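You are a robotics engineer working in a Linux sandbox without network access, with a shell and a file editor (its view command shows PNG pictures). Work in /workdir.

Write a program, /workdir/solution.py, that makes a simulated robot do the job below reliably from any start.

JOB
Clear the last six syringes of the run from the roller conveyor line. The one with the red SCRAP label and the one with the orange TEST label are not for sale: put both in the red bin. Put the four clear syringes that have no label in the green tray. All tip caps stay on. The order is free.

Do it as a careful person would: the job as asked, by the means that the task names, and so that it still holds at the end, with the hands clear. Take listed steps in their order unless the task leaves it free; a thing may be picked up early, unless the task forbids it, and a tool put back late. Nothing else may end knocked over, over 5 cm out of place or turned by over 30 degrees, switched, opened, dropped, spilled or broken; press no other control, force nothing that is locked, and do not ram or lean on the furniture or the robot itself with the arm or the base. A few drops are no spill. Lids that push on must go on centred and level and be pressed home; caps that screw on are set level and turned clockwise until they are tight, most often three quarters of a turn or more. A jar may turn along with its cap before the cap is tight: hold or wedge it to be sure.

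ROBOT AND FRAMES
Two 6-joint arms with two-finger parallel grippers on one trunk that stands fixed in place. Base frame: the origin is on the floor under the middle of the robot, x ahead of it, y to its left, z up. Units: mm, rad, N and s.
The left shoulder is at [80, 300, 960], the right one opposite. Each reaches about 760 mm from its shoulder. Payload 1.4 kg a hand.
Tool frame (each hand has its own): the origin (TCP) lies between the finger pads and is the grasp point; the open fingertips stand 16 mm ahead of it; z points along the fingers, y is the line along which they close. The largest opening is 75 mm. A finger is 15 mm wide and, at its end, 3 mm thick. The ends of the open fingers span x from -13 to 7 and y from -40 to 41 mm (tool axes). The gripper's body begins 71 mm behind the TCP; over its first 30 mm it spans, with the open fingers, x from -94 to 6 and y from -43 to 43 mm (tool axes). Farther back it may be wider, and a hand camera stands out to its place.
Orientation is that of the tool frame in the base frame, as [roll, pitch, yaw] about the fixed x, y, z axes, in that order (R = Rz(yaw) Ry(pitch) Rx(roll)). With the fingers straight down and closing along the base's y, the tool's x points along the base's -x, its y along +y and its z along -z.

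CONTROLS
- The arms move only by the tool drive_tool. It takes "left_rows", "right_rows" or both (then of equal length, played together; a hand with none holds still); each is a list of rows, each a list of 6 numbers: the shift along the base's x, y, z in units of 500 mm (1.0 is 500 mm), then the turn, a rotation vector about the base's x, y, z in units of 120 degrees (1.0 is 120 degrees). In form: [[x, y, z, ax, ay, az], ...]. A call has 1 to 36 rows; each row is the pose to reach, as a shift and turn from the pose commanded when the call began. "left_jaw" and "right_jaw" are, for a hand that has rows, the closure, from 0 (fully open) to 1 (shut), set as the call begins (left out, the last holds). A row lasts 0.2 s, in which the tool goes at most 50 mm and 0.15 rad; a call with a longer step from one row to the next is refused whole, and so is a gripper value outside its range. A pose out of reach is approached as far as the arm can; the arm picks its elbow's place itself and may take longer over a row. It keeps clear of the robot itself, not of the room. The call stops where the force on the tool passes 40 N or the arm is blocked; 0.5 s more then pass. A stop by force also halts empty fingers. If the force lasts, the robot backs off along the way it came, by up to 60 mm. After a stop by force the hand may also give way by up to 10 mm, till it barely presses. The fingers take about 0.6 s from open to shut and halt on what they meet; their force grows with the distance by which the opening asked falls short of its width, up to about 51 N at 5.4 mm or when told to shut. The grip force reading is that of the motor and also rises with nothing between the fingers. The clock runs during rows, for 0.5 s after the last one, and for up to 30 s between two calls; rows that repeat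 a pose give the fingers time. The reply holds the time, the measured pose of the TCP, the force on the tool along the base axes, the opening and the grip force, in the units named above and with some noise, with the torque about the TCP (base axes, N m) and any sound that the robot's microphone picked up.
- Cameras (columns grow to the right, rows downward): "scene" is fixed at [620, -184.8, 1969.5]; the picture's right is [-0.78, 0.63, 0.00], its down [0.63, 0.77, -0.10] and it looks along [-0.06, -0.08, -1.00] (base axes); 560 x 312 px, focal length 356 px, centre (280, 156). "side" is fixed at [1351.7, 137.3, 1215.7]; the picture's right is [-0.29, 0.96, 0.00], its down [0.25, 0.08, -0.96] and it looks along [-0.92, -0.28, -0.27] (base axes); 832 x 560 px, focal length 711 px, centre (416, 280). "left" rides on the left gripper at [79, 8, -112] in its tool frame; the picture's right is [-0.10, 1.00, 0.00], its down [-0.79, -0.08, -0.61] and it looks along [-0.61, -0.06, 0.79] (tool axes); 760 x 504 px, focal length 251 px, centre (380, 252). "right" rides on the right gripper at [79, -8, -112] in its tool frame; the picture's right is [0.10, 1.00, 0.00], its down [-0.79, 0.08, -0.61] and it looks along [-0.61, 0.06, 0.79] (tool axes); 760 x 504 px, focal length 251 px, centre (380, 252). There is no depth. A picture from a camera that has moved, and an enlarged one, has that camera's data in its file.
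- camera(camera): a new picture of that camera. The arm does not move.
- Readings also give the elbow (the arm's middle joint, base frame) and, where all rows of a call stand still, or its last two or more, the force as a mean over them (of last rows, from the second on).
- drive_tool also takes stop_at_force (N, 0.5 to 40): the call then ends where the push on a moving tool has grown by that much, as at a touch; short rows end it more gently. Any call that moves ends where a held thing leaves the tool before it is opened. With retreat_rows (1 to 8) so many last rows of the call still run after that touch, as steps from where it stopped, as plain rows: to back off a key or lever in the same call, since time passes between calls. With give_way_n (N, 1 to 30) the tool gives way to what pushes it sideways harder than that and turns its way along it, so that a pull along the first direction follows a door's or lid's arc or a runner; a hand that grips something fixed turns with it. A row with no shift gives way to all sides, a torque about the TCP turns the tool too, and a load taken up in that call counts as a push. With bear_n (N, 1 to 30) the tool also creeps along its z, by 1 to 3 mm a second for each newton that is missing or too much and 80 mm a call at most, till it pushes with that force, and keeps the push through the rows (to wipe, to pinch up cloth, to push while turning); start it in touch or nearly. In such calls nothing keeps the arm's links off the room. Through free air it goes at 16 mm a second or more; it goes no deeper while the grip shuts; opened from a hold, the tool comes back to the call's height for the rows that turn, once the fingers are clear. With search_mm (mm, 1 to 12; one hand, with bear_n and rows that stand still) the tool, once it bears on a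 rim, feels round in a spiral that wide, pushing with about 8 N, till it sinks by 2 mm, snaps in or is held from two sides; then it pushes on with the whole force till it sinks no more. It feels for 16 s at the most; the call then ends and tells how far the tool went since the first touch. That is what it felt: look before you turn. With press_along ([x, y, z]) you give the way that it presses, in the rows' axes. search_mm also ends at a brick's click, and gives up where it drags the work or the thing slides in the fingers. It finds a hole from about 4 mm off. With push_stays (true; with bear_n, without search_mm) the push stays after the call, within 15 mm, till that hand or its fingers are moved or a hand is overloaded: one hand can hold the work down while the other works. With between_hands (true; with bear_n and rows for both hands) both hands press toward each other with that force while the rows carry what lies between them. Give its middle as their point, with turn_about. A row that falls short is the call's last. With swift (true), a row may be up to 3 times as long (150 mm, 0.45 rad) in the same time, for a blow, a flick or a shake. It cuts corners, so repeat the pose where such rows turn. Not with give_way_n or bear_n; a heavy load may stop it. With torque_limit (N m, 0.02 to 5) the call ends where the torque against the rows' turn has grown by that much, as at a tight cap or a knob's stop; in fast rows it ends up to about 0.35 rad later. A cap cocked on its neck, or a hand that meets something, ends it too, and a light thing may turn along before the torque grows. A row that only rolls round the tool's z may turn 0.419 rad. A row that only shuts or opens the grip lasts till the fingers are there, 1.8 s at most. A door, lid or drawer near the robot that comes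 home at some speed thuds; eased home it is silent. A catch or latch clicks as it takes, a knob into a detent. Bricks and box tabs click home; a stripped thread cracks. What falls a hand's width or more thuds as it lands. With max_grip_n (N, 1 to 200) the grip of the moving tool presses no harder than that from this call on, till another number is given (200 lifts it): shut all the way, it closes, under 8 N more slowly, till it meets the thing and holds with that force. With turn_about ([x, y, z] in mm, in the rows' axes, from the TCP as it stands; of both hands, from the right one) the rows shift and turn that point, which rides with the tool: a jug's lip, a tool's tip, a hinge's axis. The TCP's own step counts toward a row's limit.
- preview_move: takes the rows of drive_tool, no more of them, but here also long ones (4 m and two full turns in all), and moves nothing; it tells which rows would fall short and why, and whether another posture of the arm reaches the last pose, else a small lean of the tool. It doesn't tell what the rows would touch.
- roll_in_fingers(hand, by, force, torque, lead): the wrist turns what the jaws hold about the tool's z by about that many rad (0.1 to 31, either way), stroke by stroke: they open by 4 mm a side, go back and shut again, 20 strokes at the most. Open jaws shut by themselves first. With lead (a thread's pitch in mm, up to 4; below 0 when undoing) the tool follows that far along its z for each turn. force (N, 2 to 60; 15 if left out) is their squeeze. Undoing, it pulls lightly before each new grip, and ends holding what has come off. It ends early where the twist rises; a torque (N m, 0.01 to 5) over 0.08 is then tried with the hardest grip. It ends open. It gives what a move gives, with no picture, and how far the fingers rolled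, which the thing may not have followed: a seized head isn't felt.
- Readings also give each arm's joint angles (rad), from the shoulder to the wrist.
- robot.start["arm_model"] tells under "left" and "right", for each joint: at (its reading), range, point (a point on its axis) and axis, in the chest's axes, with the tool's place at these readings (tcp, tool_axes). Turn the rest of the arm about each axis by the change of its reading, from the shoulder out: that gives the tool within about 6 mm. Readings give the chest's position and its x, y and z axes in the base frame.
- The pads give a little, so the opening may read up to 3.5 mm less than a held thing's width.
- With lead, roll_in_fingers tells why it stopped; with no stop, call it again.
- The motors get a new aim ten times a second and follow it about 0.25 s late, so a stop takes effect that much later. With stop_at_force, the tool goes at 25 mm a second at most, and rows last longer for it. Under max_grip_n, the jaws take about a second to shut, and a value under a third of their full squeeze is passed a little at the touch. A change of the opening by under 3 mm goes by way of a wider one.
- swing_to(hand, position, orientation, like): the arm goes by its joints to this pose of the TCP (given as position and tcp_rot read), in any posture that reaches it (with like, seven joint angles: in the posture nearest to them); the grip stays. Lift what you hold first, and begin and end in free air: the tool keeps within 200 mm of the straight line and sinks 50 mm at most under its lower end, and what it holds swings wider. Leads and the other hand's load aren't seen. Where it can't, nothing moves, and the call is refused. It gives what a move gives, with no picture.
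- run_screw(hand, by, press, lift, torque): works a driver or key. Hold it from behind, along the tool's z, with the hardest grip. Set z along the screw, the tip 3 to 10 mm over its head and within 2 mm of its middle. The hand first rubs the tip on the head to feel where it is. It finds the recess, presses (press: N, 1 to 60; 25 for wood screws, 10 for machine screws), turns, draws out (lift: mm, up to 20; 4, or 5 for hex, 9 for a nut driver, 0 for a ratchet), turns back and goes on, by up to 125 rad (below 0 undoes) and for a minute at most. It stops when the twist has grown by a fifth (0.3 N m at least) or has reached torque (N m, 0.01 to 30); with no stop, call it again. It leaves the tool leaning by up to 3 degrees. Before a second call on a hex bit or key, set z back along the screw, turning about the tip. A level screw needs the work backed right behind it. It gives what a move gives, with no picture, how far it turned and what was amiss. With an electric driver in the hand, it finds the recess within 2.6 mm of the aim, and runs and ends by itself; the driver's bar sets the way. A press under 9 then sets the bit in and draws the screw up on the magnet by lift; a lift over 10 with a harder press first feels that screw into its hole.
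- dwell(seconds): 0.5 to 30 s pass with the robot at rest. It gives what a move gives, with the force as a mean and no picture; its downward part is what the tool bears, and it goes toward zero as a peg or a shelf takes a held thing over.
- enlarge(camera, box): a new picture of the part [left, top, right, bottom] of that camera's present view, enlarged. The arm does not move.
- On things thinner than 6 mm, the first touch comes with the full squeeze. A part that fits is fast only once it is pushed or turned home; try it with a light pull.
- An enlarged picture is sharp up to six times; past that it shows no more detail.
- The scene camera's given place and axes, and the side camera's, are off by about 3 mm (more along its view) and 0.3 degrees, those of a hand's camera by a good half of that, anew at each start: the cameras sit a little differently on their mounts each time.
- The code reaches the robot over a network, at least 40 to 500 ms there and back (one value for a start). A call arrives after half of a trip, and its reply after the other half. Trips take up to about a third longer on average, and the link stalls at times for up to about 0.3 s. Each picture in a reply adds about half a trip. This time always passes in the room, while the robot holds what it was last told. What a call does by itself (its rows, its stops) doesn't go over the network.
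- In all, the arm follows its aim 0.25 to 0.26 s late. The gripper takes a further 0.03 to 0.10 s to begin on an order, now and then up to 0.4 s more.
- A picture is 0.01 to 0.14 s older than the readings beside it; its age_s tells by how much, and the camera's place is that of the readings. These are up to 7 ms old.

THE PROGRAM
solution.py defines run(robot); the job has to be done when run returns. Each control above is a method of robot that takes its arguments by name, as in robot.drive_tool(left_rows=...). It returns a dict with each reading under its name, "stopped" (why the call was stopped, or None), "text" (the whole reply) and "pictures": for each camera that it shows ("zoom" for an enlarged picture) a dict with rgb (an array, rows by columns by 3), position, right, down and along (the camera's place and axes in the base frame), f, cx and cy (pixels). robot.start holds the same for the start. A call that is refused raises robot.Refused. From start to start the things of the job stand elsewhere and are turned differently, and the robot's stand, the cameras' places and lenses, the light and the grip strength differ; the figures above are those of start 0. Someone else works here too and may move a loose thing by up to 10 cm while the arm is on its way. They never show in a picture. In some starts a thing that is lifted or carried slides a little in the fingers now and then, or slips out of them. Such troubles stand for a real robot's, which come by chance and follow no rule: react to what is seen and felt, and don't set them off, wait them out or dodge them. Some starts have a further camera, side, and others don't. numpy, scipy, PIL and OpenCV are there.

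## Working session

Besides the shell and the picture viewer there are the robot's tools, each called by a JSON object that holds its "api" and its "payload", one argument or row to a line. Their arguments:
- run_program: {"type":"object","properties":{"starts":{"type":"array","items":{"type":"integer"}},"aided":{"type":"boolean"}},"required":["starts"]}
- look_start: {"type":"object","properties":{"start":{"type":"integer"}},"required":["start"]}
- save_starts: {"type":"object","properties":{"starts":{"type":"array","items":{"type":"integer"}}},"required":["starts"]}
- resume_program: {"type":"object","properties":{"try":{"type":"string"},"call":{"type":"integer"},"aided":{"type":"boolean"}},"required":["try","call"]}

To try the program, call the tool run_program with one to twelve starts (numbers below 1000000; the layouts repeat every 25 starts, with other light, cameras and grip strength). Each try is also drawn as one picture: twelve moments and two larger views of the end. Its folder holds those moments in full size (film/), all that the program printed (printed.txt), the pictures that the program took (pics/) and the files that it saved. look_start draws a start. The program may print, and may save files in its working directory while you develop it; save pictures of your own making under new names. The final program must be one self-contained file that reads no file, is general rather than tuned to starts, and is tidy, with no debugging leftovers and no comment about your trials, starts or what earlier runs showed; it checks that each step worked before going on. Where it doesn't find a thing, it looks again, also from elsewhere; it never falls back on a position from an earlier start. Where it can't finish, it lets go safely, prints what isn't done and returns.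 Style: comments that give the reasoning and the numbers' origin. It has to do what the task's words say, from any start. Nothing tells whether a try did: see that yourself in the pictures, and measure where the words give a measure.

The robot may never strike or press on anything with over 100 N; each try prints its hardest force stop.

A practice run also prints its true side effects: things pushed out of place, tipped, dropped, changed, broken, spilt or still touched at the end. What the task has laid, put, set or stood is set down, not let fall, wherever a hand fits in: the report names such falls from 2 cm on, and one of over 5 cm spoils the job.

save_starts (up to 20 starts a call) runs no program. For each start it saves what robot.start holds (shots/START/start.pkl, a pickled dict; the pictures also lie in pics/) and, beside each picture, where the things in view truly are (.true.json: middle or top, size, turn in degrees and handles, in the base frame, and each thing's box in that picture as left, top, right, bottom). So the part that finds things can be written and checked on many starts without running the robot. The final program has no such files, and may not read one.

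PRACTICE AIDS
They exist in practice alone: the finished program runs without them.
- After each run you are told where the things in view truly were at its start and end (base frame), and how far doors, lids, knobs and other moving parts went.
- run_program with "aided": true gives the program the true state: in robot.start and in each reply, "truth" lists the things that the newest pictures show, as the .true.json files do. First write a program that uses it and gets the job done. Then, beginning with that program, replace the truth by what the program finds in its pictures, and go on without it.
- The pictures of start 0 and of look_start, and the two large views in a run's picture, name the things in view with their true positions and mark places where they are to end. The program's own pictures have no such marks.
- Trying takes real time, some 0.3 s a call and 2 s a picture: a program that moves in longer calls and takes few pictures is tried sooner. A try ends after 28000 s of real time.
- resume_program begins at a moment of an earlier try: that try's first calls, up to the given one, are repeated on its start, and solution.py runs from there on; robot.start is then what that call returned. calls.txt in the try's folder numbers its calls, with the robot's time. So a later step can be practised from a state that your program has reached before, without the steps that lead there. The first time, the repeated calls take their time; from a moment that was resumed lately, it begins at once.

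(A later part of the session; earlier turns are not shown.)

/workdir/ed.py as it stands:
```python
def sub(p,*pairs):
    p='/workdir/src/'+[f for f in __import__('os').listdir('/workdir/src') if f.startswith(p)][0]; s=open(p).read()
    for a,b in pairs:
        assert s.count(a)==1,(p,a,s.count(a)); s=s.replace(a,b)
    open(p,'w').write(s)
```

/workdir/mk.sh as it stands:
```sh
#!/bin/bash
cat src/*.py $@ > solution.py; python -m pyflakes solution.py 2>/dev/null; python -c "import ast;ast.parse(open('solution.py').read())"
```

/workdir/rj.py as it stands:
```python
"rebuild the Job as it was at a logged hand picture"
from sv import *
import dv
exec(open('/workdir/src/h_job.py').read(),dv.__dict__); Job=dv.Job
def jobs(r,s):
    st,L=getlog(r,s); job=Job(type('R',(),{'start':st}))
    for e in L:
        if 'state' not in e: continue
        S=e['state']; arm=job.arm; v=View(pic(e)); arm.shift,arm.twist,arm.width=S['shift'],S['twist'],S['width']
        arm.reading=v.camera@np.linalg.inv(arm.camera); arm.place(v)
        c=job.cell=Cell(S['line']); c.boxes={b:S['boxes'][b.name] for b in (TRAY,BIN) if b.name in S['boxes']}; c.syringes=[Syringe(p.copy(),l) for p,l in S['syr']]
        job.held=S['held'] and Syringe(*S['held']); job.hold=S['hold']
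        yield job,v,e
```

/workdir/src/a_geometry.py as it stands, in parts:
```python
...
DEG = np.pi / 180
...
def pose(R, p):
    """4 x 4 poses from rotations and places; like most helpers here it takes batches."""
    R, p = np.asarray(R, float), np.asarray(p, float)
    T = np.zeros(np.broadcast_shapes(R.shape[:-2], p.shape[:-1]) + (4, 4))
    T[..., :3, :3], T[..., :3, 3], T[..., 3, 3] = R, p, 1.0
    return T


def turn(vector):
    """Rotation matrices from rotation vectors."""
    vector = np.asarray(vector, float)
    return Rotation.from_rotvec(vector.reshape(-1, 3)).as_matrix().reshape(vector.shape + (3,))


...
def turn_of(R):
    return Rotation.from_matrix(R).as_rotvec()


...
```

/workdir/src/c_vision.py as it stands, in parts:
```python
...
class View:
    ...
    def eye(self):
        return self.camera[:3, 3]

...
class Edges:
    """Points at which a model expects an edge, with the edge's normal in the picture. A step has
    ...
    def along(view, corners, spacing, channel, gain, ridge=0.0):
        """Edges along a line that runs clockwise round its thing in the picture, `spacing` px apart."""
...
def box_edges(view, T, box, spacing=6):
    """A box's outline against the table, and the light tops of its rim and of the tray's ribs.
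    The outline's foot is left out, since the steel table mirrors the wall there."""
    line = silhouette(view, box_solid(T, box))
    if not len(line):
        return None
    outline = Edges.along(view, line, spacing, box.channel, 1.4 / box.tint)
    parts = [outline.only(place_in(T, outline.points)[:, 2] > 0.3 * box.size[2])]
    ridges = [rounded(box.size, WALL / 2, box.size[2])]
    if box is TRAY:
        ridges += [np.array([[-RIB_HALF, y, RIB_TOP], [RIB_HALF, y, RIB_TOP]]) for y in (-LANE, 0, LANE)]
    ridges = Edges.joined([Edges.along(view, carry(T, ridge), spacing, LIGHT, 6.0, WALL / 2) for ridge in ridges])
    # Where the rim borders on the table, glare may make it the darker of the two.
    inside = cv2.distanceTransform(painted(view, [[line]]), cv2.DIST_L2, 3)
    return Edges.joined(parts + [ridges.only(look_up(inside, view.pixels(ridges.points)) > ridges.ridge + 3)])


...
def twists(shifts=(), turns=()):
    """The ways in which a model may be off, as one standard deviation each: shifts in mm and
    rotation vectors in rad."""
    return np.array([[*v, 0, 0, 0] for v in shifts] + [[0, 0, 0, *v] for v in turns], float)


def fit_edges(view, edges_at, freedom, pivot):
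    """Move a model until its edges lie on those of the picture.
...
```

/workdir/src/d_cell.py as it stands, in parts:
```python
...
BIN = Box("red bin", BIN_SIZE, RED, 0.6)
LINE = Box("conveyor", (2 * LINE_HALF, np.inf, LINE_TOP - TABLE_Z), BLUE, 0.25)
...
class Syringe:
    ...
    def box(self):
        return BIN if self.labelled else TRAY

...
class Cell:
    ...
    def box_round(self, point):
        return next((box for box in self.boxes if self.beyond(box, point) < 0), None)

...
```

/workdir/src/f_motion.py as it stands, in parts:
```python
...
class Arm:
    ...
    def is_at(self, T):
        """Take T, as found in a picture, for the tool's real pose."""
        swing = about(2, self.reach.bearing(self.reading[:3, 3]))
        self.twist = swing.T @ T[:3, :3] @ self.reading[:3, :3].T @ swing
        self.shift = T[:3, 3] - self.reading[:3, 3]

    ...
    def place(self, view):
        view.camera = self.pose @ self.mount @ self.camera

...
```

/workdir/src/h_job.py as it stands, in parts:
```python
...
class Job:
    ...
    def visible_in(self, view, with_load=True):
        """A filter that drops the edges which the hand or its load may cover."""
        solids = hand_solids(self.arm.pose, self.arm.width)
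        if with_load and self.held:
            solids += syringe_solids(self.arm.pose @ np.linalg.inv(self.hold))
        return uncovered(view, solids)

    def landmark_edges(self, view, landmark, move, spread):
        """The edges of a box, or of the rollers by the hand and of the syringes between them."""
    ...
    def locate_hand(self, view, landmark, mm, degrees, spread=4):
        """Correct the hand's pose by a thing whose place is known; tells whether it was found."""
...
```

```bash
cd /workdir; cat > t_conv.py <<'EOF'
from rj import *
R=[(15,100),(15,113),(15,51),(15,52),(15,53),(15,54),(16,2),(16,9),(16,25)]
rnd=np.random.default_rng(1); F=[]; _f=dv.fit_edges
def spy(*a): F.append(_f(*a)); return F[-1]
dv.fit_edges=spy; rows=[]
for r,s in R:
    for job,v,e in jobs(r,s):
        if job.held and job.cell.complete:
            b=job.cell.box_round(job.arm.pose[:3,3])
            if not b: continue
            arm=job.arm; job.locate_hand(v,b,2.5,1); job.locate_hand(v,b,2.5,1); T0=arm.pose
            for i in range(3):
                arm.is_at(pose(turn(rnd.normal(size=3)*2.5*DEG)@T0[:3,:3],T0[:3,3]+5*rnd.normal(size=3))); arm.place(v)
                ok=job.locate_hand(v,b,7,3); T=np.linalg.inv(F[-1].move)@arm.pose if not ok else arm.pose
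                rows.append((b is BIN,ok,np.linalg.norm(T[:3,3]-T0[:3,3]),np.linalg.norm(turn_of(T[:3,:3]@T0[:3,:3].T))/DEG,F[-1].support,F[-1].weakest))
rows=np.array(rows)
for isb in (0,1):
    x=rows[rows[:,0]==isb]; print('bin' if isb else 'tray',len(x),'accepted',x[:,1].mean().round(3),'err pct 50/90/98',np.percentile(x[x[:,1]>0,2],[50,90,98]).round(1),np.percentile(x[x[:,1]>0,3],[50,90,98]).round(1))
    print(x[(x[:,2]>5)|(x[:,1]==0)][:,1:].round(2))
EOF
python t_conv.py
```

```text
tray 210 accepted 0.957 err pct 50/90/98 [0.4 3.  4.4] [0.1 0.6 1. ]
[[0.000e+00 3.680e+00 4.300e-01 8.200e-01 0.000e+00]
 [0.000e+00 2.630e+00 2.500e-01 8.100e-01 0.000e+00]
 [0.000e+00 2.612e+01 5.740e+00 6.100e-01 8.000e-02]
 [1.000e+00 8.830e+00 1.700e-01 9.400e-01 5.300e-01]
 [0.000e+00 5.280e+00 3.500e-01 9.100e-01 2.000e-02]
 [0.000e+00 5.560e+00 4.300e-01 9.100e-01 2.000e-02]
 [0.000e+00 5.790e+00 6.600e-01 9.000e-01 1.000e-02]
 [0.000e+00 7.150e+00 5.000e-01 6.300e-01 4.000e-02]
 [0.000e+00 6.840e+00 3.200e-01 6.200e-01 5.000e-02]
 [1.000e+00 6.290e+00 1.360e+00 9.900e-01 9.600e-01]
 [0.000e+00 3.580e+00 3.900e-01 9.600e-01 5.000e-02]]
bin 111 accepted 0.856 err pct 50/90/98 [0.3 3.3 9. ] [0.2 1.3 1.6]
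[[0.000e+00 5.080e+00 6.000e-01 7.600e-01 0.000e+00]
 [0.000e+00 4.010e+00 3.500e-01 8.200e-01 0.000e+00]
 [1.000e+00 8.350e+00 1.530e+00 1.000e+00 1.000e+00]
 [1.000e+00 8.730e+00 1.460e+00 1.000e+00 1.000e+00]
 [0.000e+00 4.910e+00 1.230e+00 8.000e-01 0.000e+00]
 [0.000e+00 5.040e+00 5.700e-01 7.800e-01 0.000e+00]
 [0.000e+00 4.750e+00 1.190e+00 9.100e-01 6.000e-02]
 [1.000e+00 5.020e+00 1.680e+00 1.000e+00 1.000e+00]
 [0.000e+00 7.940e+00 1.360e+00 8.900e-01 5.000e-02]
 [1.000e+00 6.740e+00 9.300e-01 9.900e-01 5.500e-01]
 [0.000e+00 2.590e+00 4.600e-01 8.400e-01 1.000e-02]
 [0.000e+00 3.370e+00 7.800e-01 8.500e-01 5.000e-02]
 [0.000e+00 1.495e+01 1.430e+00 5.000e-01 3.000e-02]
 [0.000e+00 3.970e+00 1.540e+00 5.600e-01 0.000e+00]
 [0.000e+00 5.880e+00 8.700e-01 5.400e-01 1.000e-02]
 [0.000e+00 5.260e+00 1.110e+00 9.800e-01 1.500e-01]
 [0.000e+00 6.560e+00 1.180e+00 6.900e-01 0.000e+00]
 [0.000e+00 5.810e+00 7.100e-01 7.600e-01 0.000e+00]
 [1.000e+00 1.056e+01 1.450e+00 1.000e+00 1.000e+00]
 [1.000e+00 1.071e+01 1.590e+00 1.000e+00 1.000e+00]
 [0.000e+00 3.250e+00 1.090e+00 9.900e-01 6.000e-02]
 [0.000e+00 3.360e+00 1.170e+00 6.700e-01 0.000e+00]]
```

```bash
cd /workdir; sed -i 's/    print(x\[(x\[:,2\]>5).*//' t_conv.py; cp src/c_vision.py /tmp/c_new.py; sed -i 's/> ridges.ridge + 3)/> -1)/' src/c_vision.py; echo old; python t_conv.py; cp /tmp/c_new.py src/c_vision.py; python - <<'EOF'
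from ed import sub
sub('h',('''        visible = self.visible_in(view)
        freedom = twists(mm * np.eye(3), degrees * DEG * np.eye(3))
        fit = fit_edges(view, lambda move: visible(self.landmark_edges(view, landmark, move, spread)),
                        freedom, self.arm.pose[:3, 3])
        if fit.support < 0.55 or (landmark is not LINE and fit.weakest < 0.15):
            return False
        self.arm.is_at(np.linalg.inv(fit.move) @ self.arm.pose)
        self.arm.place(view)
        return True
''','''        visible, found = self.visible_in(view), np.eye(4)
        freedom = twists(mm * np.eye(3), degrees * DEG * np.eye(3))
        # A search that ends nearly right gets the rest of the way when it is begun anew from there.
        for share in (1, 0.5, 0.5):
            fit = fit_edges(view, lambda move: visible(self.landmark_edges(view, landmark, move @ found, spread)),
                            share * freedom, self.arm.pose[:3, 3])
            found = fit.move @ found
            if fit.support > 0.55 and (landmark is LINE or fit.weakest > 0.15):
                self.arm.is_at(np.linalg.inv(found) @ self.arm.pose)
                self.arm.place(view)
                return True
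        return False
'''))
EOF
echo new; python t_conv.py
```

```text
old
tray 210 accepted 0.962 err pct 50/90/98 [0.3 1.9 3.2] [0.1 0.4 0.8]
bin 111 accepted 0.937 err pct 50/90/98 [0.2 2.3 8. ] [0.1 0.9 1.6]
new
tray 210 accepted 0.981 err pct 50/90/98 [0.4 2.9 4.4] [0.1 0.6 1. ]
bin 111 accepted 0.946 err pct 50/90/98 [0.4 3.8 8.7] [0.2 1.3 1.6]
```

```bash
cd /workdir; python - <<'EOF'
from ed import sub
sub('c',("outline = Edges.along(view, line, spacing, box.channel, 1.4 / box.tint)","outline = Edges.along(view, line, spacing / 2, box.channel, 1.4 / box.tint)"))
EOF
python t_conv.py; cat fits.py; python fits.py 16:2:21,24 16:9:85,100,215 16:25:132,245,267
```

```text
tray 210 accepted 0.99 err pct 50/90/98 [0.3 2.3 3.8] [0.1 0.4 0.7]
bin 111 accepted 0.955 err pct 50/90/98 [0.2 3.4 8.5] [0.1 0.8 1.4]
import sys,glob,cv2
from tk import *
ims=[]
for a in sys.argv[1:]:
    r,s,ks=a.split(':'); d='/workdir/runs/%03d_start%s'%(int(r),s)
    ims+=[cv2.imread(d+'/fit%03d.jpg'%int(k))[...,::-1] for k in ks.split(',')]
sheet(ims,2,'a',scale=0.85)
```

View /workdir/view/a.png

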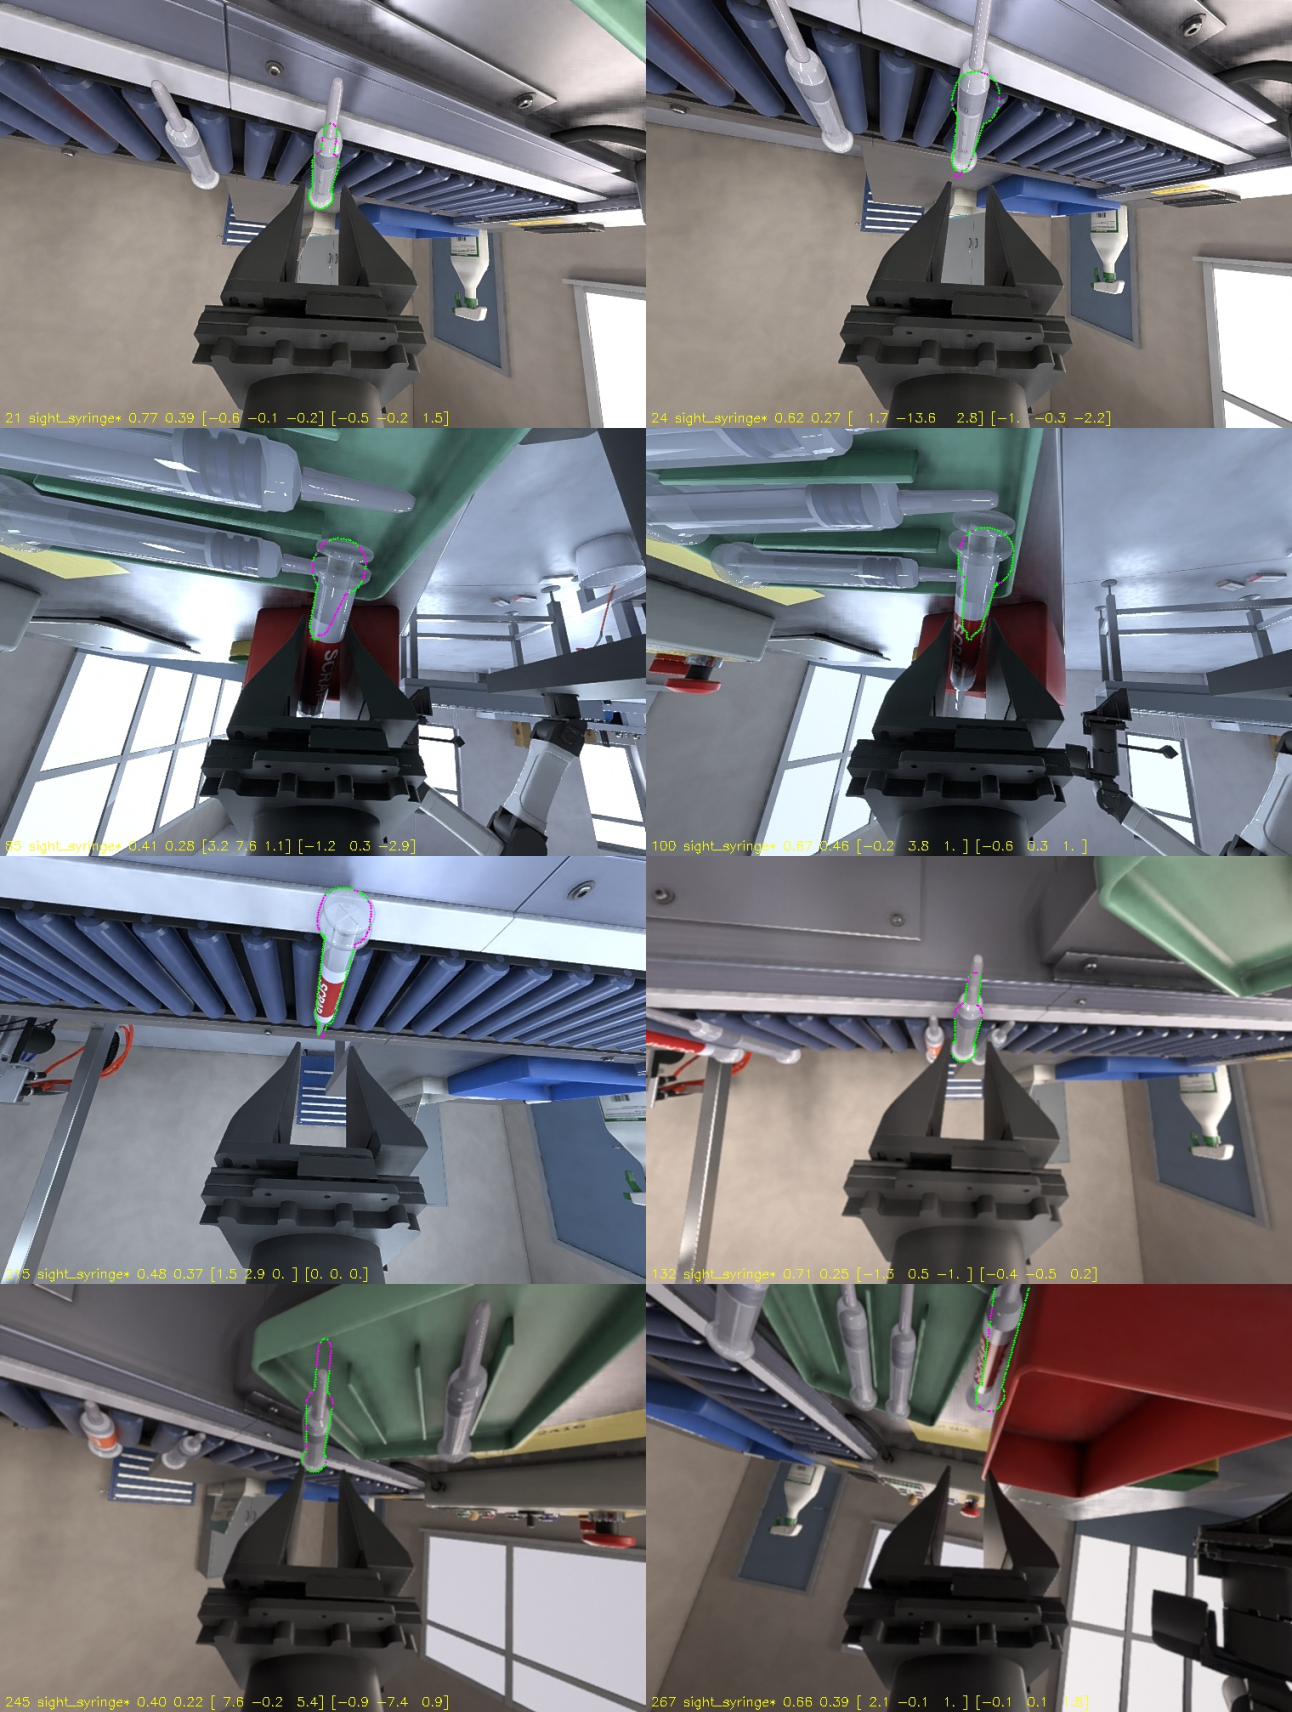

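```bash
cd /workdir; ./mk.sh dev.py
```

```text
(no output)
```

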